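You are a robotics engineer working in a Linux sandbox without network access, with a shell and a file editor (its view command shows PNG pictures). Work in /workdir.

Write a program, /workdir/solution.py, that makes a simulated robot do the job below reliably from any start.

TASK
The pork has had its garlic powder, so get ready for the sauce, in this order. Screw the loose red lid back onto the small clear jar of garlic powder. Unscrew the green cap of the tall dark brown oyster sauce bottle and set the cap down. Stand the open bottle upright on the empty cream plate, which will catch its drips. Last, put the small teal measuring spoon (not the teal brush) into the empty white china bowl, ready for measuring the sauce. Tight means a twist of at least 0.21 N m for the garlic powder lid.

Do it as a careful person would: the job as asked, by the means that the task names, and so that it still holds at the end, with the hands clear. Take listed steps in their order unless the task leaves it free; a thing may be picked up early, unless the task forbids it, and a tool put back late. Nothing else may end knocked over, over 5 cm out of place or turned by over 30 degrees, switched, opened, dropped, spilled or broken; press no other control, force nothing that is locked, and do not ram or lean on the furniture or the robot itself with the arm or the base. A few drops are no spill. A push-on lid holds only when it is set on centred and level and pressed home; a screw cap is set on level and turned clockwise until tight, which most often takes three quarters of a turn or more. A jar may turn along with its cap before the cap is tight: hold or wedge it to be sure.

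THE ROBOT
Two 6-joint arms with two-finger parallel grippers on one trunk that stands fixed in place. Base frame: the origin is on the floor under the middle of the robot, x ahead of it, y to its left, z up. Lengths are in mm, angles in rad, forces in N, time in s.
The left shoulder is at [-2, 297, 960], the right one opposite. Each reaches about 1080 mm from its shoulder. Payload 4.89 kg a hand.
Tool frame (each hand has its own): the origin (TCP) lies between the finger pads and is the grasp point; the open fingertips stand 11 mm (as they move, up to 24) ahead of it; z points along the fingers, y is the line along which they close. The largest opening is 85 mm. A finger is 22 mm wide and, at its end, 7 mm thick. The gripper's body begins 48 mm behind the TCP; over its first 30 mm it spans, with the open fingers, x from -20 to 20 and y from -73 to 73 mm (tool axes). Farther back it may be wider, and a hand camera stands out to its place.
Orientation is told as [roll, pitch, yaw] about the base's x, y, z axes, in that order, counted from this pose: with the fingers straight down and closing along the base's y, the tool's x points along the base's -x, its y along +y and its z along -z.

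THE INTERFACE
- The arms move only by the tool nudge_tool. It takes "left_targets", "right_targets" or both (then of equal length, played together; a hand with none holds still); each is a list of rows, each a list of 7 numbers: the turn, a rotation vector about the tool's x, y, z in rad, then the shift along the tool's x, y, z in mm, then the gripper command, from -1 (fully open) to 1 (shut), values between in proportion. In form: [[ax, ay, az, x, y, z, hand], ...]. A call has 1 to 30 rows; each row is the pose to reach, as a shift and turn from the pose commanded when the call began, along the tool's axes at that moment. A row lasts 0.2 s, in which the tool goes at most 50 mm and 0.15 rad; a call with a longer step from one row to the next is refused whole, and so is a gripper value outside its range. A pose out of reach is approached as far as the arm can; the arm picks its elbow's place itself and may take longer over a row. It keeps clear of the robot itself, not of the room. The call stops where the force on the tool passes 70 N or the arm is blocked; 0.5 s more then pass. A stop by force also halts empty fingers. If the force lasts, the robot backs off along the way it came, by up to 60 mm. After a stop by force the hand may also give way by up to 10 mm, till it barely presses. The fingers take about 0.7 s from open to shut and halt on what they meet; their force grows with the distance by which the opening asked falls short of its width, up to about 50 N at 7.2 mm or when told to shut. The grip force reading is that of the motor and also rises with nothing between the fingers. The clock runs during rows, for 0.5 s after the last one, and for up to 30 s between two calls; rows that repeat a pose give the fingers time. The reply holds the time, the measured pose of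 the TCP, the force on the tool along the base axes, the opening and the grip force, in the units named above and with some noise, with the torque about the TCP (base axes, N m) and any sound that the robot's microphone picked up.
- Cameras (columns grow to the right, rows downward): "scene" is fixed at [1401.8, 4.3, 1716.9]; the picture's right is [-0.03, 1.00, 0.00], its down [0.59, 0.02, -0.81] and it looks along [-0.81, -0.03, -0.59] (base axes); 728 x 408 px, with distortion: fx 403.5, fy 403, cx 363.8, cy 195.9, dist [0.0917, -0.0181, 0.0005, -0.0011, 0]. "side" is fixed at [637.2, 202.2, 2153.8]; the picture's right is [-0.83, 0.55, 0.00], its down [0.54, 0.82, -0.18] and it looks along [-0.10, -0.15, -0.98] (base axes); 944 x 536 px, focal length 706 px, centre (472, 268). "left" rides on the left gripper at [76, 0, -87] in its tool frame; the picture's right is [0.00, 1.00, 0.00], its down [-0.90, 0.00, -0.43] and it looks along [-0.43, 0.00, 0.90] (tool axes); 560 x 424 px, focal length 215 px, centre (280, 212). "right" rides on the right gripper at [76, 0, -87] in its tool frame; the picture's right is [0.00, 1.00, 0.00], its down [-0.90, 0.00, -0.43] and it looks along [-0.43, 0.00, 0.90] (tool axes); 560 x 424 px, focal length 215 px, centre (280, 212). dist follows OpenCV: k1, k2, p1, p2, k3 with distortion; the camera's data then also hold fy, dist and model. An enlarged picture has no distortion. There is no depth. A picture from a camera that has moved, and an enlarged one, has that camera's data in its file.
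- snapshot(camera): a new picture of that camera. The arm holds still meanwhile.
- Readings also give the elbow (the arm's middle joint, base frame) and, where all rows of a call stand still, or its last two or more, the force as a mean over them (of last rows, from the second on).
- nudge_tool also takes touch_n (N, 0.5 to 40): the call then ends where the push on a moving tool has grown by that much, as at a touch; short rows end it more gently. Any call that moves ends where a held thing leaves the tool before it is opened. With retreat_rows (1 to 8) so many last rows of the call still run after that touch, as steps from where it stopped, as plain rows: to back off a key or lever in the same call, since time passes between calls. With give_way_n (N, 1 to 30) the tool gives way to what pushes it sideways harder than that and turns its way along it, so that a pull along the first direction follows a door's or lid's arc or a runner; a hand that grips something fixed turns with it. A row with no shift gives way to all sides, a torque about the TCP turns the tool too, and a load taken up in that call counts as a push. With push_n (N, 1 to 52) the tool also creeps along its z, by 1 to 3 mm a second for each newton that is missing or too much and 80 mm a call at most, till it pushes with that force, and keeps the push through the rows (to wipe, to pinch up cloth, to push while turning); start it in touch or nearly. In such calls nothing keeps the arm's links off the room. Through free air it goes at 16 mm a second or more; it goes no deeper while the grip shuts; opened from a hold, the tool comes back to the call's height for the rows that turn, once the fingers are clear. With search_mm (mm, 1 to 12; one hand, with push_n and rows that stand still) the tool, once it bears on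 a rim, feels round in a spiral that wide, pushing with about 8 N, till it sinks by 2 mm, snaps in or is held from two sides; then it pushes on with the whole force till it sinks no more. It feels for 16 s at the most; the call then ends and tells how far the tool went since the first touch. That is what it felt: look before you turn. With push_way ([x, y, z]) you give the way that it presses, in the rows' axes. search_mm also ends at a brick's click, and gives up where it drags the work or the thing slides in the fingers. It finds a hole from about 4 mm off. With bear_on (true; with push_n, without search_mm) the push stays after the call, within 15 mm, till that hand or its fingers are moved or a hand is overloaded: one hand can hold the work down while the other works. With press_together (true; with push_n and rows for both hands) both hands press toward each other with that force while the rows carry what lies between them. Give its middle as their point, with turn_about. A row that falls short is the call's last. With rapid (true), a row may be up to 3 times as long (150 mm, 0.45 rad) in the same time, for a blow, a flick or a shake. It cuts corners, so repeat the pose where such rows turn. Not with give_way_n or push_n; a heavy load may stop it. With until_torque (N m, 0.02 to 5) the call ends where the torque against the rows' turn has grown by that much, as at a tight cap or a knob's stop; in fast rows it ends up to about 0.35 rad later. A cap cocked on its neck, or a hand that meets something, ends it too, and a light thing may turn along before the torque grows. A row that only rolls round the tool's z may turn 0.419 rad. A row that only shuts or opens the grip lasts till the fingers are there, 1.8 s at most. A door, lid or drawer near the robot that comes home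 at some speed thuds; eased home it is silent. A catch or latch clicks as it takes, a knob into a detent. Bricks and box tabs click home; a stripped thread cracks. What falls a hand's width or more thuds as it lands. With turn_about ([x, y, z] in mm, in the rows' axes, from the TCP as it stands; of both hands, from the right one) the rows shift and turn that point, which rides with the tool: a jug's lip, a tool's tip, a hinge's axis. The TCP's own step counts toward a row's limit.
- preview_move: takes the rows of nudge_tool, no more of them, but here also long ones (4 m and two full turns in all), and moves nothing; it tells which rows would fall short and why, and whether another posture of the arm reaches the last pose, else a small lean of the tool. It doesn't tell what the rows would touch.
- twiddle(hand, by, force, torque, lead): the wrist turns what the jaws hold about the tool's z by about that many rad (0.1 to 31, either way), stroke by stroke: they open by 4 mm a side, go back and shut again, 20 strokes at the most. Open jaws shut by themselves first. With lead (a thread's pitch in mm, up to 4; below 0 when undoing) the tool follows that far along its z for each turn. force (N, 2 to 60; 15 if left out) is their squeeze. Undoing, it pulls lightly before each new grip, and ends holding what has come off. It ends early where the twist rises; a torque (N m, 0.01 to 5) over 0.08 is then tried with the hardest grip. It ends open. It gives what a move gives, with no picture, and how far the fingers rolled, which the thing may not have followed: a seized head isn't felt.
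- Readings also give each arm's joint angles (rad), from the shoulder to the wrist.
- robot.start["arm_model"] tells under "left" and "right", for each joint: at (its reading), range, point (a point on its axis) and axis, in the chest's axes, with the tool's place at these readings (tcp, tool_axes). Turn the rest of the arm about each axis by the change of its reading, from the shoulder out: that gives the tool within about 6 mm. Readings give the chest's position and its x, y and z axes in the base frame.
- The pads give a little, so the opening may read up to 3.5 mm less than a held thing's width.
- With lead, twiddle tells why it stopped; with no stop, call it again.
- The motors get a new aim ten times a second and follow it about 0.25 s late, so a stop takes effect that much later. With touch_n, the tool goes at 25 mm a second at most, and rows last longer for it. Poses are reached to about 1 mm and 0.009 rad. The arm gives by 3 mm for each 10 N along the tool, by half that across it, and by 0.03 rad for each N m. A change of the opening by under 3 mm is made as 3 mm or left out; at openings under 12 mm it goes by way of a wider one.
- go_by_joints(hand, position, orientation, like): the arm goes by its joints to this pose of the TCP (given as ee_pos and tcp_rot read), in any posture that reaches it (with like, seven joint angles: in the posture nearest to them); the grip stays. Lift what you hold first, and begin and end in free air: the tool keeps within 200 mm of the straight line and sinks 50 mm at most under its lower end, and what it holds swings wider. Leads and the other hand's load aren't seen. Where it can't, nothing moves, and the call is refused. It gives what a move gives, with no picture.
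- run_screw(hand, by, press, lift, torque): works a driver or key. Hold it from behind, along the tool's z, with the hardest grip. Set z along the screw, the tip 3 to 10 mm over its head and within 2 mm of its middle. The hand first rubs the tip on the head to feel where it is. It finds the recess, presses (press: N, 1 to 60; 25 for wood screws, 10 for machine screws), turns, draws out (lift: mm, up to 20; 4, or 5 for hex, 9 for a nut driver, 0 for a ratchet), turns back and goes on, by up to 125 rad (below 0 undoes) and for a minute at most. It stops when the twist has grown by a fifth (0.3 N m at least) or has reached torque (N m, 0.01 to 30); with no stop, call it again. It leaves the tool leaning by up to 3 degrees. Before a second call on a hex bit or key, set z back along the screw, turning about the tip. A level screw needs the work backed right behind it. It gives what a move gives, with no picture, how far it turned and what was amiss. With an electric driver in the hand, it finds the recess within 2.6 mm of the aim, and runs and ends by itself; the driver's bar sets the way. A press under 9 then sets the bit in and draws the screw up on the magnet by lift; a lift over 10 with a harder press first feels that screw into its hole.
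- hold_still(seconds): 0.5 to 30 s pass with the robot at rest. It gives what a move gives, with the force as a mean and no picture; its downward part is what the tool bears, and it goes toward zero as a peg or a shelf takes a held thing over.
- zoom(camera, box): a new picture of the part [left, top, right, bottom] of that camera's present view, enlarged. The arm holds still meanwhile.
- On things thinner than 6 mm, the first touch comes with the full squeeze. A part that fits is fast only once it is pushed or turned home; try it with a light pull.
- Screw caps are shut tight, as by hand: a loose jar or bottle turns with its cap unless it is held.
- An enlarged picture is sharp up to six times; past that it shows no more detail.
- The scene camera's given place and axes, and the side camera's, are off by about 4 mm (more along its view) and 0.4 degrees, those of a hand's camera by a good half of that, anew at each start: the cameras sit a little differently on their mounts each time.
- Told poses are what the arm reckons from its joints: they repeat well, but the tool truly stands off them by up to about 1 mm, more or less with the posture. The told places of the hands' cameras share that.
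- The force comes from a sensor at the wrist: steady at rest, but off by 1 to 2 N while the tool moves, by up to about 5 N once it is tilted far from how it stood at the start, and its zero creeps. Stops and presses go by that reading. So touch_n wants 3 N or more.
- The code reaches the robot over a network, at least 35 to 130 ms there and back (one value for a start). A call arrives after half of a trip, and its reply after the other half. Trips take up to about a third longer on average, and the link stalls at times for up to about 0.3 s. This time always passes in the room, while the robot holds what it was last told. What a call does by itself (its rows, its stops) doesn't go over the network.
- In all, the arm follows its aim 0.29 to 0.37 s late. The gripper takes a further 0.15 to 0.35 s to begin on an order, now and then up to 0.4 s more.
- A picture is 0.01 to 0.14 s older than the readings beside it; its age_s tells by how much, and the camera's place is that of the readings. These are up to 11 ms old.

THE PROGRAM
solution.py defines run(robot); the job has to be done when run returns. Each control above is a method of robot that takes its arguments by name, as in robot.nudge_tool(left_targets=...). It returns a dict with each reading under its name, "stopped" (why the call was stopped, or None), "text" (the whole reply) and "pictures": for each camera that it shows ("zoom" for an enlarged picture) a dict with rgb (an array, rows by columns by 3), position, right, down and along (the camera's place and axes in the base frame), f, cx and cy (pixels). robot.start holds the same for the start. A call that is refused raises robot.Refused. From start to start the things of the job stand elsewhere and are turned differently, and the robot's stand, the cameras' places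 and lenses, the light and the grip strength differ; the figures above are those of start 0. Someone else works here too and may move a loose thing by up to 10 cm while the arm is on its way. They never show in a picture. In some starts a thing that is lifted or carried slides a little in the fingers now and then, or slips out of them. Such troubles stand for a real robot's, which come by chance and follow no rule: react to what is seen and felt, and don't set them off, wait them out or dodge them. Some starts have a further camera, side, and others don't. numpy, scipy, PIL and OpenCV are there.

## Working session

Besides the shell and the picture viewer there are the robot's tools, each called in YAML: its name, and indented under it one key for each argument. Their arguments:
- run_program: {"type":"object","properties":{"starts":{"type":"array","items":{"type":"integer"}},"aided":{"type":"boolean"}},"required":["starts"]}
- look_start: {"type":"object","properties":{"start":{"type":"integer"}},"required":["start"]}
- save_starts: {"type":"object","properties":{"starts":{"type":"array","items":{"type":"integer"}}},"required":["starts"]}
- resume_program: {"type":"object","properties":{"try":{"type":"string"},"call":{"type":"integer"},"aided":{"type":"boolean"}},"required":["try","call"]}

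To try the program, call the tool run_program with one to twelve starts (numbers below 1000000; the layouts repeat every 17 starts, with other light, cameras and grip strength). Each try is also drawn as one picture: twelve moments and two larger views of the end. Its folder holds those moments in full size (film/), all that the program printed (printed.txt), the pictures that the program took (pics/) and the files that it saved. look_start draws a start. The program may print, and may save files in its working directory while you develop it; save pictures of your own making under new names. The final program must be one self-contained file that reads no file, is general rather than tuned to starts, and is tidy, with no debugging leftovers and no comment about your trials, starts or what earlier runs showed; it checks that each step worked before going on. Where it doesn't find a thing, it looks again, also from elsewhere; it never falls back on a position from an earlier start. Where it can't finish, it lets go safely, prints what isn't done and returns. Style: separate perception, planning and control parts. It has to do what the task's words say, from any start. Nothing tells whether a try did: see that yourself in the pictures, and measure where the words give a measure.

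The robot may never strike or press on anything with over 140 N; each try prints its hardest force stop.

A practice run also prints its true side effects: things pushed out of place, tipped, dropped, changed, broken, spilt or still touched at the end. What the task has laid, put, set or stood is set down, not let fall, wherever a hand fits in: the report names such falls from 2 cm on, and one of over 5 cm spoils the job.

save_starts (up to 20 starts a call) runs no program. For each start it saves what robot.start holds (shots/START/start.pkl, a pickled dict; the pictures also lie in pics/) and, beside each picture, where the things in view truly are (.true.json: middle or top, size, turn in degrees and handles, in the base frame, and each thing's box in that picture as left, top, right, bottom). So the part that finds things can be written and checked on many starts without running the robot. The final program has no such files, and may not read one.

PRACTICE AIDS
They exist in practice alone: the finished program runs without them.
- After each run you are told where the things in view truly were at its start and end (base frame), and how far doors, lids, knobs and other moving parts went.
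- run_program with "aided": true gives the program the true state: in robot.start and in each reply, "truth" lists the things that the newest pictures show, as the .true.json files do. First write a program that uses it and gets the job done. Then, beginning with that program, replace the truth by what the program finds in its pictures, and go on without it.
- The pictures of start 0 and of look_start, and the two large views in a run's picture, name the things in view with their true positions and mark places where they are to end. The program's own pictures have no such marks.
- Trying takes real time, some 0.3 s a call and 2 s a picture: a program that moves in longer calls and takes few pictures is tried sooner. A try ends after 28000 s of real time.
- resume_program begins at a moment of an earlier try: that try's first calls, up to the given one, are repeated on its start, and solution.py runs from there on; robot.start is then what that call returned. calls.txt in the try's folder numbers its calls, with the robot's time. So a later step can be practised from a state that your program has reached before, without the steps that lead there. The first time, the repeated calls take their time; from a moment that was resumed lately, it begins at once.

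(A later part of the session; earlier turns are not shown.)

```bash
cd /workdir; wc -l dev/parts/*.py; cat dev/parts/a_head.py
```

```text
  179 dev/parts/a_head.py
  487 dev/parts/b_see.py
  253 dev/parts/c_plan.py
  142 dev/parts/d_ctl.py
  679 dev/parts/e_job.py
 1740 total
"""Close the garlic powder, open the oyster sauce, stand it on the plate, put the spoon in the bowl.

Lengths are in mm, angles in rad, forces in N, all in the robot's base frame.
A tool pose is [x, y, z, lean_x, lean_y, yaw]: from "fingers straight down" the tool is spun by
yaw about the vertical and then leant by the level rotation vector (lean_x, lean_y).

Parts: the things' shapes, geometry, perception, planning, control, and the steps of the job.
"""
import contextlib
import copy
import itertools

import cv2
import numpy as np
from scipy import ndimage, optimize
from scipy.spatial.transform import Rotation

# ======================================================================================
# The things' shapes
# ======================================================================================

COUNTER = 914.0
WIDE_OPEN, FINGER_WIDTH = 85.0, 22.0
WORK_AREA = ((300.0, -620.0), (1100.0, 420.0))
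LID_RADIUS, LID_HEIGHT = 32.0, 16.0
JAR_RIM = COUNTER + 112.0
LID_HOME = JAR_RIM - 13.0
CAP_RADIUS, CAP_HEIGHT = 20.5, 14.0
CAP_FOOT = COUNTER + 283.0
BAND_RADIUS, BAND_LEVEL = 24.5, 237.0
BOTTLE_RADIUS = 42.0
BOTTLE_TAPER = ((40.0, 55.0, 68.3, 78.0), (268.0, 224.0, 186.0, 158.0))  # widths, and their heights
PLATE_RADIUS, PLATE_RIM, PLATE_FLOOR, PLATE_FLOOR_RADIUS = 100.0, 24.0, 5.0, 62.0
BOWL_RIM = 87.0
BOWL_INSIDE = ((42, 56, 62, 69, 76, 99), (10, 20, 30, 60, 87, 200))  # radii, and their heights
PORK_BOWL_RADIUS, PORK_BOWL_HEIGHT = 168.0, 141.0
SPOON_HEAD, SPOON_HEAD_RADIUS, SPOON_END = -49.5, 15.5, 65.0

# What the arms keep clear of: stacks of rings (foot and top above the counter, outer and inner radius).
SOLIDS = {
    "bottle": [(0, 135, 42, 0), (135, 165, 39, 0), (165, 195, 36, 0), (195, 230, 32, 0), (230, 265, 27, 0),
               (265, 298, 22, 0)],
    "jar": [(0, 100, 39, 0), (100, 118, 33, 0)],
    "bowl": [(0, 30, 68, 40), (30, 60, 76, 61), (60, 88, 83, 70)],
    "plate": [(0, 25, 101, 0)],
    "pork bowl": [(0, 55, 115, 0), (55, 85, 138, 0), (85, 112, 156, 0), (112, 142, 170, 0)],
    "brush": [(0, 78, 60, 0), (78, 130, 42, 0)],
}


# ======================================================================================
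# Geometry
# ======================================================================================

FINGERS_DOWN = np.diag([-1.0, 1.0, -1.0])


def unit(vector):
    vector = np.asarray(vector, float)
    return vector / np.maximum(np.linalg.norm(vector, axis=-1, keepdims=True), 1e-9)


def heading(angle):
    return np.stack([np.cos(angle), np.sin(angle)], axis=-1)


def bearing(vector):
    return float(np.arctan2(vector[1], vector[0]))


def distance(a, b):
    return float(np.hypot(a[0] - b[0], a[1] - b[1]))


def wrapped(angle):
    return (angle + np.pi) % (2 * np.pi) - np.pi


def make_pose(xy, z, yaw=0.0, lean=(0.0, 0.0)):
    return np.array([xy[0], xy[1], z, lean[0], lean[1], yaw], float)


def lean_toward(direction, angle):
    """The lean that swings the fingertips toward a level direction."""
    return angle * np.array([direction[1], -direction[0]])


def shifted(pose, shift):
    return pose + np.r_[shift, 0.0, 0.0, 0.0]


def raised(pose, rise):
    return shifted(pose, (0.0, 0.0, rise))


def spun(pose, turn):
    return pose + np.array([0.0, 0.0, 0.0, 0.0, 0.0, turn])


def drawn_back(pose, way):
    return shifted(pose, -way * tool_axes(pose)[:, 2])


def tool_axes(poses):
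    """The tool's axes (as columns) for one pose or an array of poses."""
    poses = np.asarray(poses, float)
    lean = Rotation.from_rotvec(poses[..., 3:6] * (1.0, 1.0, 0.0))
    spin = Rotation.from_rotvec(poses[..., 3:6] * (0.0, 0.0, 1.0))
    return (lean * spin).as_matrix() @ FINGERS_DOWN


def pose_from_axes(position, axes, near_yaw):
    swing = np.cross([0.0, 0.0, -1.0], axes[:, 2])
    lean = unit(swing) * np.arctan2(np.linalg.norm(swing), -axes[2, 2])
    spin = Rotation.from_rotvec(-lean).as_matrix() @ axes @ FINGERS_DOWN
    yaw = near_yaw + wrapped(np.arctan2(spin[1, 0], spin[0, 0]) - near_yaw)
    return np.r_[position, lean[:2], yaw]


def placed(points, pose):
    """A thing's own points in the base frame; its pose is told like a tool's, by its foot."""
    return pose[:3] + points @ (tool_axes(pose) @ FINGERS_DOWN).T


def poses_between(start, goal, step, turn_step):
    """Evenly spaced poses after start, up to and including goal."""
    change = goal - start
    count = max(1.0, np.linalg.norm(change[:3]) / step,
                (np.linalg.norm(change[3:5]) + abs(change[5])) / turn_step)
    count = int(np.ceil(count))
    return start + np.outer(np.arange(1, count + 1) / count, change)


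def fingertip_reach(opening):
    """How far the fingertips stand ahead of the TCP at an opening."""
    return float(np.interp(opening, [0, 20, 41, 64, 76, 85], [24, 23.5, 21.5, 17.5, 14, 11]))


def hand_spheres(opening):
    """The gripper and its camera as spheres (x, y, z, radius) in the tool frame."""
    half, tip = opening / 2, fingertip_reach(opening)
    knuckle = 49 + opening / 8
    spheres = [(76, 0, -87, 24), (50, 0, -100, 17), (-38, 0, -88, 22), (-38, 0, -58, 17), (0, 0, -68, 27)]
    spheres += [(0, 0, z, 41) for z in range(-92, -300, -20)]
    for side in (-1, 1):
        spheres += [(x, side * (half + 4), tip - back, 6) for x in (-6, 6) for back in (6, 16)]
        spheres += [(0, side * (half + 9), tip - 30, 13), (0, side * (half + 13), tip - 48, 16),
                    (0, side * knuckle, -58, 18), (0, side * (knuckle - 16), -72, 21)]
    return np.array(spheres, float)


class Hold:
    """How a thing lies in the hand: its foot and its axes in the tool frame."""

    def __init__(self, tool, thing):
        axes = tool_axes(tool)
        self.foot = (thing[:3] - tool[:3]) @ axes
        self.axes = axes.T @ tool_axes(thing) @ FINGERS_DOWN

    def thing(self, tool):
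        """The thing's pose at a pose of the tool."""
        axes = tool_axes(tool)
        return pose_from_axes(tool[:3] + axes @ self.foot, axes @ self.axes @ FINGERS_DOWN, 0.0)

    def tool(self, thing, near_yaw):
        """The tool's pose that gives the thing a pose."""
        axes = tool_axes(thing) @ FINGERS_DOWN @ self.axes.T
        return pose_from_axes(thing[:3] - axes @ self.foot, axes, near_yaw)

    def level(self, xy, z, yaw):
        """The tool's pose, at a spin of its own, that has the thing level with its foot at a place."""
        pose = make_pose(xy, z, yaw)
        pose[3:5] = np.cross(tool_axes(pose) @ self.axes[:, 2], (0.0, 0.0, 1.0))[:2]
        return shifted(pose, -tool_axes(pose) @ self.foot)

    def spheres(self, own):
        """The thing's own spheres (x, y, z, radius) in the tool frame."""
        return np.c_[self.foot + own[:, :3] @ self.axes.T, own[:, 3]]
```

```bash
cd /workdir; cat dev/parts/e_job.py
```

```text
# ======================================================================================
# The steps of the job
# ======================================================================================

class Bench:
    """The hands and the sight, with the ways of looking and handling that the steps share."""

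    PARK = make_pose((380, 380), 1330)
    LOOKOUTS = [make_pose((590, -130), 1310), make_pose((480, -20), 1330, 0.5),
                make_pose((620, -330), 1290, 0.0, (0.0, -0.3)), make_pose((560, -60), 1290, 0.6, (0.17, -0.25))]
    SWERVES = (0.0, 1.3, -1.3, 2.4, -2.4)

    def __init__(self, robot):
        self.link = Link(robot)
        self.sight = Sight(self.link)
        self.places = self.sight.places
        chest = np.array(robot.start["chest position"], float)
        self.left, self.right = (Hand(self.link, side, Planner(robot.start["arm_model"][side], chest, self.places))
                                 for side in ("left", "right"))
        self.free_place, self.misses = None, 0

    def varied(self, yaw):
        """A spin of the tool, changed after each miss so that things are seen and taken another way."""
        return yaw + self.SWERVES[self.misses % len(self.SWERVES)]

    def viewpoint(self, xy, stations, yaw):
        hand = self.right
        return hand.plan.viewpoint(xy, stations, hand.gap, self.varied(yaw), hand.load)

    def outlook(self, xy, z, back=0.0):
        return self.right.plan.outlook(xy, z, back + (0, -40, 40)[self.misses % 3])

    def survey(self):
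        """Find the things from above, from further lookouts while any is missing."""
        self.left.travel(self.PARK)
        views = self.sight.overviews
        for lookout in self.LOOKOUTS:
            self.right.travel(lookout)
            views += self.sight.take_all()
            missing = [name for name in self.sight.looks if name not in self.places and not self.sight.find(name, views)]
            self.places["pork bowl"] = find_pork_bowl(views)
            if not missing and self.places["pork bowl"] is not None:
                break
        if missing:
            raise Setback(f"the {missing[0]} is nowhere to be seen")
        self.free_place = self.places["lid"]

    def search(self, name):
        """Look for a thing that is not where it was: from here, then from the lookouts."""
        views = self.sight.take_all()
        for lookout in self.LOOKOUTS:
            if self.sight.find(name, views):
                return
            self.right.travel(lookout)
            views = self.sight.take_all() + views[:1]
        if not self.sight.find(name, views):
            raise Setback(f"the {name} is nowhere to be seen")

    def locate(self, name, viewpoint, calibrating=False):
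        """A thing's pose, measured from the pose that viewpoint gives for its place."""
        for _ in range(3):
            if name in self.places:
                self.right.travel(viewpoint(self.places[name]))
                pose = self.sight.measure(name, calibrating)
                if pose is not None:
                    return pose
                self.misses += 1
            self.search(name)
        raise Setback(f"the {name} does not show clearly")

    def confirm(self, name, within, sure=Sight.SURE):
        """Measure a thing once more from where the hand is; it must not have moved."""
        before = self.places[name]
        pose = self.sight.measure(name, sure=sure)
        if pose is None or distance(pose, before) > within:
            raise Setback(f"the {name} is no longer where it was")
        return pose

    def pick_disc(self, name, spheres, depth):
        """Pick up the lid or the cap where it lies, with the TCP so far over its foot."""
        hand, radius = self.right, self.sight.looks[name].radius
        hand.grip(min(WIDE_OPEN, 2 * radius + 24))
        stations = [(1030, 0), (1100, 0), (1200, 0), (1260, -40)]
        thing = self.locate(name, lambda xy: self.viewpoint(xy, stations, hand.told[5]))
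        way = hand.plan.descent(thing[:2], thing[2] + depth + 45, thing[2] + depth, hand.gap, hand.told[5])
        if way is None:
            raise Setback(f"no room for the hand at the {name}")
        hand.travel(way[0])
        thing = self.confirm(name, 6.0)
        if hand.feel(make_pose(thing, thing[2] + depth, hand.told[5]), 5.0):
            raise Setback(f"the fingers touched something beside the {name}")
        hand.grip(0)
        if abs(hand.gap - 2 * radius) > 6:
            raise Setback(f"the fingers missed the {name}")
        del self.places[name]
        hand.take(thing, spheres)
        hand.go(raised(hand.told, 22), 20.0)

    def set_down(self):
        """Set the right hand's load down on a bare part of the counter; returns the place."""
        hand, view = self.right, self.sight.take("scene")
        opening = min(hand.gap + 18, WIDE_OPEN)
        nearby = [self.free_place] + [self.free_place + way * heading(angle) for way in (30, 60, 90, 120)
                                      for angle in np.arange(12) * np.pi / 6]
        if "cap" in self.places:
            nearby = [xy for xy in nearby if distance(xy, self.places["cap"]) > 100]
        way = hand.plan.put_down([xy for xy in nearby if is_bare(view, xy, 30)], hand.hold, opening, hand.load)
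        if way is None:
            raise Setback("no free place on the counter")
        hand.travel(way[0], 30.0)
        if not hand.feel(raised(way[1], -12), 4.0, 3.0):
            raise Setback("the load did not reach the counter")
        place = hand.hold.thing(hand.pose)[:2]
        hand.grip(opening)
        hand.go(drawn_back(hand.told, 50), 20.0)
        return place

    def empty_hand(self):
        self.right.withdraw(50.0)
        if self.right.hold is not None:
            self.set_down()

    def stand_clear(self):
        self.right.travel(self.LOOKOUTS[0])


class JarClosing:
    """Sets the lid on the jar and screws it tight; the jar is kept from turning by pressing it down."""

    GRASP_DEPTH = 20.0
    LOOSE_OPENING = 77.0
    GIVE = 0.43
    LIGHT_PUSH, HARD_PUSH = 22.0, 42.0
    SNUG, TIGHT, ENOUGH = 0.15, 0.33, 0.28
    LEAST_TURN = 2.2

    def __init__(self, bench):
        self.bench, self.hand, self.sight = bench, bench.right, bench.sight
        self.grasp, self.foot, self.span, self.turned = None, LID_HOME, None, 0.0

    def __call__(self):
        if self.sight.looks["jar"] is SHUT_JAR:
            self.return_to_lid()
        else:
            if self.hand.hold is None:
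                self.pick_lid()
            self.seat_lid()
        self.tighten()

    def pick_lid(self):
        self.sight.looks["lid"] = LOOSE_LID
        self.hand.grip(WIDE_OPEN)
        if not self.sight.calibrated():
            self.calibrate()
        self.sight.watch()
        self.bench.pick_disc("lid", LID_SPHERES, self.GRASP_DEPTH)
        del self.sight.looks["lid"]

    def calibrate(self):
        """Learn the right camera's mount from the lid, seen from high up and from opposite sides."""
        bench, hand = self.bench, self.hand
        stations = [(1200, 0), (1260, 0), (1260, -60)]
        lid = bench.locate("lid", lambda xy: bench.viewpoint(xy, stations, 0.0), True)
        for pose in hand.plan.half_turn(lid[:2], [1030, 1090, 1150, 1240], 0.3) or []:
            hand.travel(pose)
            if self.sight.measure("lid", True) is None:
                raise Setback("the lid is no longer where it was")

    def check_lid(self):
        """Measure how the lid now lies in the hand; one that lies askew is set down again."""
        hand = self.hand
        hold = self.sight.held_lid(hand.hold)
        if hold is None or hold.axes[2, 2] > -np.cos(0.3):
            self.bench.places["lid"] = self.bench.set_down()
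            raise Setback("the lid did not lie well in the hand")
        hand.hold = hold

    def spins(self):
        span = self.hand.plan.stroke(self.bench.places["jar"], LID_HOME + self.GRASP_DEPTH, self.LOOSE_OPENING,
                                     2.6, ignore=("jar",))
        if span is None:
            raise Setback("no room to turn the lid")
        return span

    def seat_lid(self):
        """Lower the lid over the jar's neck, shifting it toward wherever it lands on the rim."""
        bench, hand = self.bench, self.hand
        stations = [(JAR_RIM + rise, ahead) for rise, ahead in ((49, 66), (49, 40), (94, 66), (154, 66), (230, 40))]
        jar = bench.locate("jar", lambda xy: bench.viewpoint(xy, stations, self.spins()[1]), True)
        self.check_lid()
        low, high = self.span = self.spins()
        yaw = float(np.clip(hand.told[5], min(low + 0.4, high), high))
        hand.travel(hand.hold.level(jar, JAR_RIM + 12, yaw), 25.0)
        aim, step, last = jar[:2].copy(), 0.9, np.zeros(2)
        for _ in range(10):
            self.check_lid()
            hand.go(hand.hold.level(aim, JAR_RIM + 5, yaw), 5.0)
            hand.rest()
            free_force, free_torque = hand.force, hand.torque
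            if self.sinks(aim):
                return self.bear_on(aim)
            hand.rest(raised(hand.told, -8 * self.GIVE))
            if hand.force[2] - free_force[2] < 3 and self.sinks(aim):
                return self.bear_on(aim)
            toward = self.contact_side(hand.force - free_force, hand.torque - free_torque)
            hand.go(hand.hold.level(aim, JAR_RIM + 7, yaw), 5.0)
            step = float(np.clip(step * (0.6 if toward @ last < -0.3 else 1.3), 0.5, 2.5))
            aim, last = aim + step * toward, toward
        raise Setback("the lid does not sink onto the jar's neck")

    def sinks(self, xy):
        """Lower the lid till it touches; returns whether it has gone past the jar's rim."""
        hand = self.hand
        if not hand.feel(hand.hold.level(xy, LID_HOME - 3, hand.told[5])):
            hand.go(raised(hand.told, 35), 10.0)
            raise Setback("there is no jar under the lid")
        return hand.hold.thing(hand.pose)[2] < JAR_RIM - 6

    def contact_side(self, force, torque):
        """The level direction from the lid's middle to where it bears on the rim."""
        tool = self.hand.pose
        torque = 1000 * torque - np.cross(self.hand.hold.thing(tool)[:3] - tool[:3], force)
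        return unit([-torque[1], torque[0]])

    def bear_on(self, xy):
        """Count the lid as seated if the neck bears a push on it."""
        hand = self.hand
        self.bench.places["jar"], self.grasp, self.foot = xy, hand.hold, hand.hold.thing(hand.pose)[2]
        if not self.press(self.LIGHT_PUSH) or np.linalg.norm(hand.torque[:2]) > 0.026 * hand.force[2]:
            hand.go(hand.hold.level(xy, JAR_RIM + 20, hand.told[5]), 5.0)
            raise Setback("the lid does not bear on the jar's neck")
        hand.hold, hand.load = None, None
        self.sight.looks["jar"], self.turned = SHUT_JAR, 0.0

    def see_lid_on_jar(self):
        """The lid's pose on the jar; if it does not show there, the jar counts as open again."""
        stations = [(JAR_RIM + rise, 0) for rise in (70, 130, 230)]
        try:
            return self.bench.locate("jar", lambda xy: self.bench.viewpoint(xy, stations, self.hand.told[5]))
        except Setback:
            self.sight.looks["jar"] = OPEN_JAR
            raise

    def return_to_lid(self):
        hand = self.hand
        hand.grip(self.LOOSE_OPENING)
        jar = self.see_lid_on_jar()
        self.span = self.spins()
        hand.travel(make_pose(jar, JAR_RIM + 45, self.span[1]))
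        if hand.feel(make_pose(jar, self.foot + self.GRASP_DEPTH, hand.told[5]), 5.0):
            raise Setback("the fingers touched the lid from above")
        self.take_lid()

    def take_lid(self):
        self.hand.grip(0)
        if abs(self.hand.gap - 2 * LID_RADIUS) > 5:
            raise Setback("the fingers missed the lid on the jar")
        self.grasp = Hold(self.hand.told, make_pose(self.bench.places["jar"], self.foot))

    def pressed(self, yaw, push):
        """The pose that turns the lid to a spin and presses the jar to the counter."""
        return self.grasp.level(self.bench.places["jar"], self.foot - self.GIVE * push, yaw)

    def press(self, push):
        """Press down with a force; returns whether it is felt."""
        hand = self.hand
        for _ in range(2):
            hand.go(self.pressed(hand.told[5], push), 5.0)
            missing = push - hand.force[2]
            if abs(missing) < 4 or missing > 0.7 * push:
                break
            self.foot -= np.clip(self.GIVE * missing, -4.0, 4.0)
        return missing < 0.4 * push

    def turn(self, yaw, push, pace, **options):
        """Turn the lid to a spin under a push; returns whether the twist stopped it."""
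        start = self.hand.told[5]
        if not self.press(push):
            raise Setback("the lid does not bear the hand's push")
        yaws = np.linspace(start, yaw, int(abs(yaw - start) / pace) + 2)[1:]
        stopped = self.hand.play([self.pressed(yaw, push) for yaw in yaws], **options)
        self.turned += start - self.hand.told[5]
        if stopped and "torque" not in stopped:
            raise Setback(f"the hand was stopped at the lid: {stopped}")
        return stopped is not None

    def let_go(self):
        self.hand.go(self.pressed(self.hand.told[5], 0.0), 6.0)
        self.hand.grip(self.LOOSE_OPENING)

    def regrip(self, yaw):
        self.let_go()
        self.foot = float(np.clip(self.foot, LID_HOME, LID_HOME + 3))
        self.hand.go(make_pose(self.bench.places["jar"], self.foot + self.GRASP_DEPTH, yaw))
        self.take_lid()

    def run_on(self):
        """Turn the lid, stroke by stroke under a light push, till it is snug."""
        low, high = self.span
        while self.turned < 4 * np.pi:
            if self.hand.told[5] < low + min(0.4, (high - low) / 2):
                self.regrip(high)
            if self.turn(low, self.LIGHT_PUSH, 0.1, until_torque=self.SNUG):
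                return

    def wring(self, push):
        """Turn on slowly under a hard push; returns whether the twist shows that the lid is tight."""
        low, high = self.span
        self.regrip(min(max(self.hand.told[5], low + 0.7), high))
        self.hand.rest()
        idle = self.hand.torque[2]
        stopped = self.turn(max(low, self.hand.told[5] - 0.7), push, 0.04, until_torque=self.TIGHT)
        return stopped or self.hand.torque[2] - idle > self.ENOUGH

    def tighten(self):
        self.run_on()
        if self.turned < self.LEAST_TURN:
            self.unwind()
            raise Setback("the lid went on cocked")
        if not any(self.wring(self.HARD_PUSH + more) for more in (0, 3, 6, 9)):
            raise Setback("the lid does not get tight")
        self.let_go()
        self.hand.go(raised(self.hand.told, 60), 20.0)
        self.see_lid_on_jar()

    def unwind(self):
        """Turn the lid back off its thread and lift it."""
        hand, (low, high) = self.hand, self.span
        while self.turned > -0.5:
            if hand.told[5] > high - 0.1:
                self.regrip(low)
            self.turn(min(high, hand.told[5] + self.turned + 0.6), self.LIGHT_PUSH, 0.1)
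        self.sight.looks["jar"] = OPEN_JAR
        hand.go(self.pressed(hand.told[5], 0.0), 6.0)
        hand.take(make_pose(self.bench.places["jar"], self.foot), LID_SPHERES)
        hand.go(raised(hand.told, 30), 5.0)


class BottleWork:
    """Opens the bottle, held by the left hand, and stands it on the plate."""

    GRASP_HEIGHT = 186.0
    CARRY_LEVEL = COUNTER + PLATE_RIM + 16
    FOOT_SWING = 6.0  # the foot of a bottle held by its tapering part swings away from the hand
    CAP_DEPTH = 21.0
    CAP_OPENING = 58.0
    LEAD = 3.3

    def __init__(self, bench):
        self.bench, self.left, self.right, self.sight = bench, bench.left, bench.right, bench.sight
        self.places = bench.places
        self.floor, self.loosened = COUNTER, False

    def cap_viewpoint(self, xy):
        stations = [(CAP_FOOT + 63, ahead) for ahead in (-30, -60, -90)]
        return self.bench.viewpoint(xy, stations, float(self.right.plan.arm.azimuth(xy)))

    def cap_spins(self, xy):
        return self.right.plan.stroke(xy, CAP_FOOT + self.CAP_DEPTH + 35, self.CAP_OPENING, 3.0, ignore=("bottle",))

    def approach(self):
        """Bring the open left hand up to the bottle; returns the pose that grasps it from the side."""
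        hand = self.left
        way = hand.plan.side_grasp(self.places["bottle"], self.floor + self.GRASP_HEIGHT, self.places["plate"])
        if way is None:
            raise Setback("no room for the left hand at the bottle")
        hand.grip(WIDE_OPEN)
        hand.travel(way[0])
        return way[1]

    def take(self, grasp):
        hand = self.left
        if hand.feel(grasp, 6.0, 5.0):
            raise Setback("the fingers touched something on the way to the bottle")
        hand.grip(0)
        if not 58 < hand.gap < 78:
            raise Setback("the fingers missed the bottle")
        self.note_hold()

    def grip_height(self):
        """How far up the tapering bottle the fingers are, by the gap between them."""
        return float(np.interp(self.left.gap, *BOTTLE_TAPER))

    def note_hold(self):
        hand = self.left
        self.places["bottle"] = hand.told[:2].copy()
        hand.take(make_pose(hand.pose, hand.pose[2] - self.grip_height()), BOTTLE_SPHERES)

    def over(self, floor):
        """The left hand's pose that has the bottle's foot at a height."""
        return raised(self.left.told, floor + self.grip_height() - self.left.told[2])

    def lift(self, level):
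        """Bring the bottle's foot to a height, however the bottle slides in the fingers meanwhile."""
        hand = self.left
        for _ in range(4):
            if abs(self.over(level)[2] - hand.told[2]) < 4:
                return self.note_hold()
            hand.go(self.over(level), 12.0)
        raise Setback("the bottle keeps sliding in the fingers")

    def catch(self):
        """Lift a slipped bottle back to where it last hung; on flat ground, stand it there and take it anew."""
        hand, xy = self.left, self.places["bottle"]
        out = distance(xy, self.places["plate"])
        self.floor = COUNTER + (PLATE_FLOOR if out < PLATE_RADIUS else 0.0)
        over_rim = PLATE_FLOOR_RADIUS - BOTTLE_RADIUS < out < PLATE_RADIUS + BOTTLE_RADIUS + 10
        for _ in range(3):
            with contextlib.suppress(Slip):
                hand.rest()
                if hand.gap < 30:
                    break
                self.note_hold()
                hand.go(np.r_[xy, self.over(self.CARRY_LEVEL if over_rim else self.floor + 18)[2:]], 12.0)
                if over_rim:
                    return self.lift(self.CARRY_LEVEL)
                self.lower(self.floor)
                hand.grip(WIDE_OPEN)
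                return self.take(raised(hand.told, self.floor + self.GRASP_HEIGHT - hand.told[2]))
        raise Setback("the bottle is no longer between the fingers")

    @contextlib.contextmanager
    def catching(self):
        try:
            yield
        except Slip:
            self.catch()
            raise

    def carry(self, xy, level):
        """Take the bottle over a place in short legs, seeing to its height after each."""
        hand = self.left
        self.lift(level)
        height = hand.told[2] - level
        for pose in hand.way_to(np.r_[xy, hand.told[2:]], 36.0, ignore=("bottle", "plate")):
            if hand.go(raised(pose, self.grip_height() - height), 18.0):
                raise Setback("the left hand was stopped with the bottle")
            self.lift(pose[2] - height)

    def lower(self, floor):
        """Lower the bottle till it stands and bears its own weight."""
        hand = self.left
        if not hand.feel(self.over(floor - 14), 5.0, 3.0):
            raise Setback("the bottle did not come to stand")
        hand.go(raised(hand.told, -3))
        self.floor = floor

    def release(self):
        self.left.grip(WIDE_OPEN)
        self.left.go(drawn_back(self.left.told, 115), 20.0)

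    def bring_in_reach(self):
        """Shift the bottle toward the free place if the right hand cannot get at its cap."""
        here = self.places["bottle"]
        if self.cap_spins(here) is not None:
            return
        places = [here + way * heading(angle) for way in range(20, 200, 15) for angle in np.arange(24) * np.pi / 12]
        toward = unit(self.bench.free_place - here)
        for xy in places:
            centres = BOTTLE_SPHERES[:, :3] + np.r_[xy, COUNTER]
            if (unit(xy - here) @ toward > 0.5 and self.cap_spins(xy + 8 * unit(here - xy)) is not None
                    and self.left.plan.room(centres, BOTTLE_SPHERES[:, 3], ("bottle",)).min() > 18):
                with self.catching():
                    self.carry(xy, COUNTER + 14)
                    return self.lower(COUNTER)
        raise Setback("the cap is out of the right hand's reach")

    def unscrew(self):
        self.right.grip(WIDE_OPEN)
        if self.left.hold is None:
            self.sight.watch()
            self.bench.locate("bottle", self.cap_viewpoint)
            grasp = self.approach()
            self.bench.confirm("bottle", 4.0)
            self.take(grasp)
        self.bring_in_reach()
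        self.right.travel(self.cap_viewpoint(self.places["bottle"]))
        cap = self.sight.measure("bottle")
        if cap is not None:
            self.twist_off(cap)
        elif not self.loosened:
            raise Setback("the cap does not show on the bottle")
        del self.sight.looks["bottle"]

    def twist_off(self, cap):
        """Turn the cap back, stroke by stroke, till it lifts off without a pull."""
        hand, span = self.right, self.cap_spins(cap[:2])
        if span is None:
            raise Setback("no room to turn the cap")
        grasp, stroke = make_pose(cap, CAP_FOOT + self.CAP_DEPTH, span[0]), span[1] - span[0]
        hand.travel(raised(grasp, 35))
        hand.grip(self.CAP_OPENING)
        if hand.feel(grasp, 6.0):
            raise Setback("the fingers touched the cap from above")
        for _ in range(int(4 * np.pi / stroke) + 1):
            hand.grip(0)
            if abs(hand.gap - 2 * CAP_RADIUS) > 6:
                raise Setback("the fingers missed the cap")
            self.loosened = True
            if hand.go(raised(spun(grasp, stroke), self.LEAD * stroke / (2 * np.pi)), turn_step=0.12):
                raise Setback("the hand was stopped at the cap")
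            if not hand.feel(raised(hand.told, 24), 6.0, 3.0) and hand.gap > CAP_RADIUS:
                return hand.take(make_pose(hand.pose, hand.pose[2] - self.CAP_DEPTH), CAP_SPHERES)
            hand.grip(self.CAP_OPENING)
            grasp[2] = min(grasp[2] + 1.0, CAP_FOOT + self.CAP_DEPTH + 2)
            hand.go(grasp)
        raise Setback("the cap does not come off")

    def set_cap_down(self):
        bench = self.bench
        self.sight.looks["cap"] = LOOSE_CAP
        if self.right.hold is None:
            bench.pick_disc("cap", CAP_SPHERES, self.CAP_DEPTH + 3)
        self.places["cap"] = bench.set_down()
        self.right.grip(WIDE_OPEN)
        bench.confirm("cap", 25.0)

    def find_open_bottle(self):
        """Look for the open bottle from the lookouts and note its place."""
        for lookout in self.bench.LOOKOUTS[::-1]:
            self.right.travel(lookout)
            xy = find_band(self.sight.take_all(), self.places["bottle"], self.floor)
            if xy is not None:
                self.places["bottle"] = xy
                return
        raise Setback("the open bottle does not show upright")

    def find_plate(self):
        """The plate's place, from the fixed cameras too where the bottle hides it from the hand's."""
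        for _ in range(2):
            self.right.travel(self.bench.outlook(self.places["plate"], 1300, 250))
            if self.sight.measure("plate", sure=0.4) is not None:
                break
            self.bench.search("plate")
        return self.places["plate"]

    def stand_on_plate(self):
        bench = self.bench
        if self.left.hold is None:
            self.find_open_bottle()
            self.take(self.approach())
        plate = self.find_plate()
        with self.catching():
            self.carry(plate - self.FOOT_SWING * heading(self.left.told[5]), self.CARRY_LEVEL)
            bench.confirm("plate", 10.0, 0.35)
            self.lower(COUNTER + PLATE_FLOOR)
        self.release()
        bottle = find_band(self.sight.watch(), plate, self.floor)
        if bottle is None or distance(bottle, self.places["plate"]) > 24:
            raise Setback("the bottle does not show on the plate")
        self.left.travel(bench.PARK)

    def let_go(self):
        """Stand the bottle where it is, if it is held, and take the left hand away."""
        if self.left.hold is not None:
            self.lower(COUNTER)
            self.release()
        self.left.travel(self.bench.PARK)


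class SpoonPlacing:
    """Puts the measuring spoon into the bowl."""

    OPENING = 26.0
    FINGER_TRAVEL = 7.0  # closing at a slant, the lower finger would rise off the counter by a share of this

    def __init__(self, bench):
        self.bench, self.hand, self.sight = bench, bench.right, bench.sight
        self.lifted = False

    def __call__(self):
        if self.hand.hold is None:
            if self.lifted and self.lies_in_bowl():
                return
            self.pick(self.locate())
        self.put()
        if not self.lies_in_bowl():
            raise Setback("the spoon does not show in the bowl")

    def locate(self):
        """The spoon's pose, once views from two places agree on it; the upright brush fails that test."""
        bench, hand = self.bench, self.hand
        hand.grip(WIDE_OPEN)
        guess = find_spoon(self.sight.take_all() if bench.misses else self.sight.overviews)
        for lookout in bench.LOOKOUTS:
            for _ in range(3):
                outlook = None if guess is None else bench.outlook(guess[:2], 1110)
                if outlook is None:
                    break
                hand.travel(outlook)
                views = self.sight.watch()
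                earlier, guess = guess, find_spoon(views)
                if guess is not None and distance(guess, earlier) < 20:
                    match, spoon = fit_spoon(self.sight.close_up(guess[:3], 90), guess, 9.0)
                    if match > 0.4:
                        bench.places["brush"] = find_brush(self.sight.overviews[:3] + views, spoon)
                        return spoon
                    break
            hand.travel(lookout)
            guess = find_spoon(self.sight.take_all())
        raise Setback("the spoon is nowhere to be seen")

    def pick(self, spoon):
        hand = self.hand
        way = hand.plan.spoon_grasp(spoon, self.OPENING, hand.told[5])
        if way is None:
            raise Setback("no room for the hand at the spoon")
        upper, grasp, askew = way
        hand.grip(self.OPENING)
        hand.travel(upper)
        match, again = fit_spoon(self.sight.close_up(spoon[:3], 90), spoon, 9.0)
        if match < 0.2 or distance(again, spoon) > 8:
            raise Setback("the spoon is no longer where it was")
        hand.go(drawn_back(grasp, 30))
        hand.feel(drawn_back(grasp, -10), 4.0, 3.0)
        hand.go(raised(hand.told, -self.FINGER_TRAVEL * abs(tool_axes(grasp)[2, 1])))
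        hand.grip(0)
        if not 2.5 < hand.gap < 20:
            raise Setback("the fingers missed the spoon")
        hand.take(spun(spoon, askew), SPOON_SPHERES)
        self.lifted = True
        hand.go(upper, 15.0)

    def way_in(self, bowl):
        way = self.hand.plan.spoon_release(bowl[:2], self.hand.hold, self.OPENING, self.hand.told[5])
        if way is None:
            raise Setback("no room for the hand in the bowl")
        return way

    def put(self):
        hand = self.hand
        upper, lower = self.way_in(self.bench.locate("bowl", lambda xy: self.way_in(xy)[0]))
        hand.travel(upper, 25.0)
        if hand.feel(raised(lower, -10), 3.0, 3.0) and hand.pose[2] > lower[2] + 25:
            hand.go(upper, 20.0)
            raise Setback("the spoon touched something above its place in the bowl")
        hand.grip(self.OPENING)
        hand.go(raised(upper, 25), 20.0)

    def lies_in_bowl(self):
        self.hand.grip(WIDE_OPEN)
        bowl = self.bench.locate("bowl", lambda xy: self.bench.outlook(xy, 1150))
        return teal_area(self.sight.take("right"), bowl[:2], COUNTER + 40, 0, 80) > 600


def attempt(bench, step, tries=6):
    """Do a step, backing off and trying again after a setback; returns the last setback if all tries fail."""
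    for count in range(tries):
        bench.misses = count
        try:
            if count:
                bench.right.withdraw(50.0)
                if bench.left.hold is None:
                    bench.left.withdraw(110.0)
            step()
            return None
        except Setback as setback:
            trouble = setback
    return trouble


def run(robot):
    bench = Bench(robot)
    bottle = BottleWork(bench)
    steps = [("finding the things", bench.survey),
             ("screwing the lid onto the garlic powder jar", JarClosing(bench)),
             ("unscrewing the oyster sauce cap", bottle.unscrew),
             ("setting the cap down", bottle.set_cap_down),
             ("standing the bottle on the plate", bottle.stand_on_plate),
             ("putting the spoon into the bowl", SpoonPlacing(bench))]
    for index, (_, step) in enumerate(steps):
        trouble = attempt(bench, step)
        if trouble is not None:
            print(f"Not done: {'; '.join(name for name, _ in steps[index:])} ({trouble}).")
            attempt(bench, bench.empty_hand, 2)
            attempt(bench, bottle.let_go, 2)
            break
    attempt(bench, bench.stand_clear, 2)
```

```bash
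cd /workdir; cat dev/parts/d_ctl.py
```

```text
# ======================================================================================
# Control
# ======================================================================================

class Setback(Exception):
    """A step did not work; it may be tried again."""


class Slip(Setback):
    """What a hand held has slipped out of its fingers."""


class Link:
    """The robot's controls, with the newest readings kept."""

    def __init__(self, robot):
        self.robot = robot
        self.readings = robot.start

    def call(self, control, **arguments):
        try:
            reply = getattr(self.robot, control)(**arguments)
        except self.robot.Refused as refusal:
            raise Setback(f"{control} was refused: {refusal}") from refusal
        if "left_ee_pos" in reply:
            self.readings = reply
        return reply

    def pose(self, side, near_yaw=0.0):
        axes = Rotation.from_euler("xyz", self.readings[f"{side}_tcp_rot"]).as_matrix() @ FINGERS_DOWN
        return pose_from_axes(np.array(self.readings[f"{side}_ee_pos"], float), axes, near_yaw)

    def gap(self, side):
        return float(self.readings[f"{side}_finger_gap"])


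class Hand:
    """Moves one arm; keeps track of the pose that it was last told and of what it carries."""

    def __init__(self, link, side, planner):
        self.link, self.side, self.plan = link, side, planner
        self.opening = WIDE_OPEN
        self.told = link.pose(side)
        self.hold, self.load, self.width = None, None, 0.0

    def reading(self, name):
        return np.array(self.link.readings[f"{self.side}_{name}"], float)

    @property
    def pose(self):
        return self.link.pose(self.side, self.told[5])

    @property
    def gap(self):
        return self.link.gap(self.side)

    @property
    def force(self):
        return self.reading("ft_force")

    @property
    def torque(self):
        return self.reading("ft_torque")

    def rows(self, poses):
        axes = tool_axes(self.told)
        turns = Rotation.from_matrix(axes.T @ tool_axes(poses)).as_rotvec()
        shifts = (poses[:, :3] - self.told[:3]) @ axes
        return np.c_[turns, shifts, np.full(len(poses), 1 - 2 * self.opening / WIDE_OPEN)].tolist()

    def play(self, poses, **options):
        """Run through poses; returns why the arm stopped early, or None."""
        poses, stopped = np.atleast_2d(poses), None
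        while len(poses) and not stopped:
            turned = np.linalg.norm(poses[:, 3:] - self.told[3:], axis=1)
            count = max(1, min(30, int(np.argmax(np.r_[turned, np.inf] > 2.8))))
            part, poses = poses[:count], poses[count:]
            reply = self.link.call("nudge_tool", **{f"{self.side}_targets": self.rows(part)}, **options)
            stopped = reply["stopped"]
            self.told = self.pose if "short by" in reply["text"] else self.told_after(part, stopped)
            if "left the tool" in str(stopped) or (self.hold is not None and self.gap < 0.5 * self.width):
                self.hold, self.load = None, None
                raise Slip(f"what the {self.side} hand held has slipped out")
        return stopped

    def told_after(self, poses, stopped):
        """The commanded pose after a call: its last, the measured one, or the nearest on its way."""
        if not stopped:
            return poses[-1].copy()
        if "line" not in stopped:
            return self.pose
        way = np.concatenate([poses_between(a, b, 0.1, 0.002) for a, b in zip([self.told, *poses], poses)])
        return way[np.argmin(np.linalg.norm((way - self.pose) * (1, 1, 1, 30, 30, 30), axis=1))]

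    def go(self, goal, step=40.0, turn_step=0.14, **options):
        return self.play(poses_between(self.told, goal, step, turn_step), **options)

    def feel(self, goal, force=4.0, step=4.0):
        """Go toward a pose; returns whether the hand touched something on the way."""
        return self.go(goal, step, touch_n=force) is not None

    def way_to(self, goal, step, ignore=()):
        """Poses a step apart along a route that is clear of the known things."""
        if goal is None:
            raise Setback(f"no pose with room for the {self.side} hand")
        route = self.plan.route(self.told, goal, self.gap, self.load, ignore)
        if route is None:
            raise Setback(f"no clear way for the {self.side} hand")
        return [pose for a, b in zip([self.told] + route, route) if np.abs(b - a).max() > 1e-6
                for pose in poses_between(a, b, step, 0.14)]

    def travel(self, goal, step=40.0):
        poses = self.way_to(goal, step)
        stopped = self.play(poses) if poses else None
        if stopped or np.linalg.norm(self.pose[:3] - goal[:3]) > 15:
            self.told = self.pose
            raise Setback(f"the {self.side} hand did not get to its pose: {stopped}")

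    def grip(self, opening):
        """Set the fingers' opening; 0 squeezes whatever is between them, any other lets it go."""
        if opening or self.hold is None:
            self.hold, self.load = None, None
        if opening != self.opening:
            self.opening = opening
            self.play(self.told)

    def rest(self, pose=None):
        """Stand still, here or at a pose close by, so that force and torque are read as means."""
        return self.play(np.tile(self.told if pose is None else pose, (4, 1)))

    def take(self, thing, spheres):
        """Note that the hand carries a thing that now has a pose."""
        self.hold, self.width = Hold(self.pose, thing), self.gap
        self.load = self.hold.spheres(spheres)

    def withdraw(self, way):
        """Let go of anything but a load, and draw back along the fingers if they are near something."""
        if self.hold is None and self.opening == 0:
            self.grip(min(self.gap + 18, WIDE_OPEN))
        if self.told[2] < COUNTER + 60 or self.plan.clearance(self.told, self.gap, self.load)[0] < 12:
            self.go(drawn_back(self.told, way), 15.0)
```

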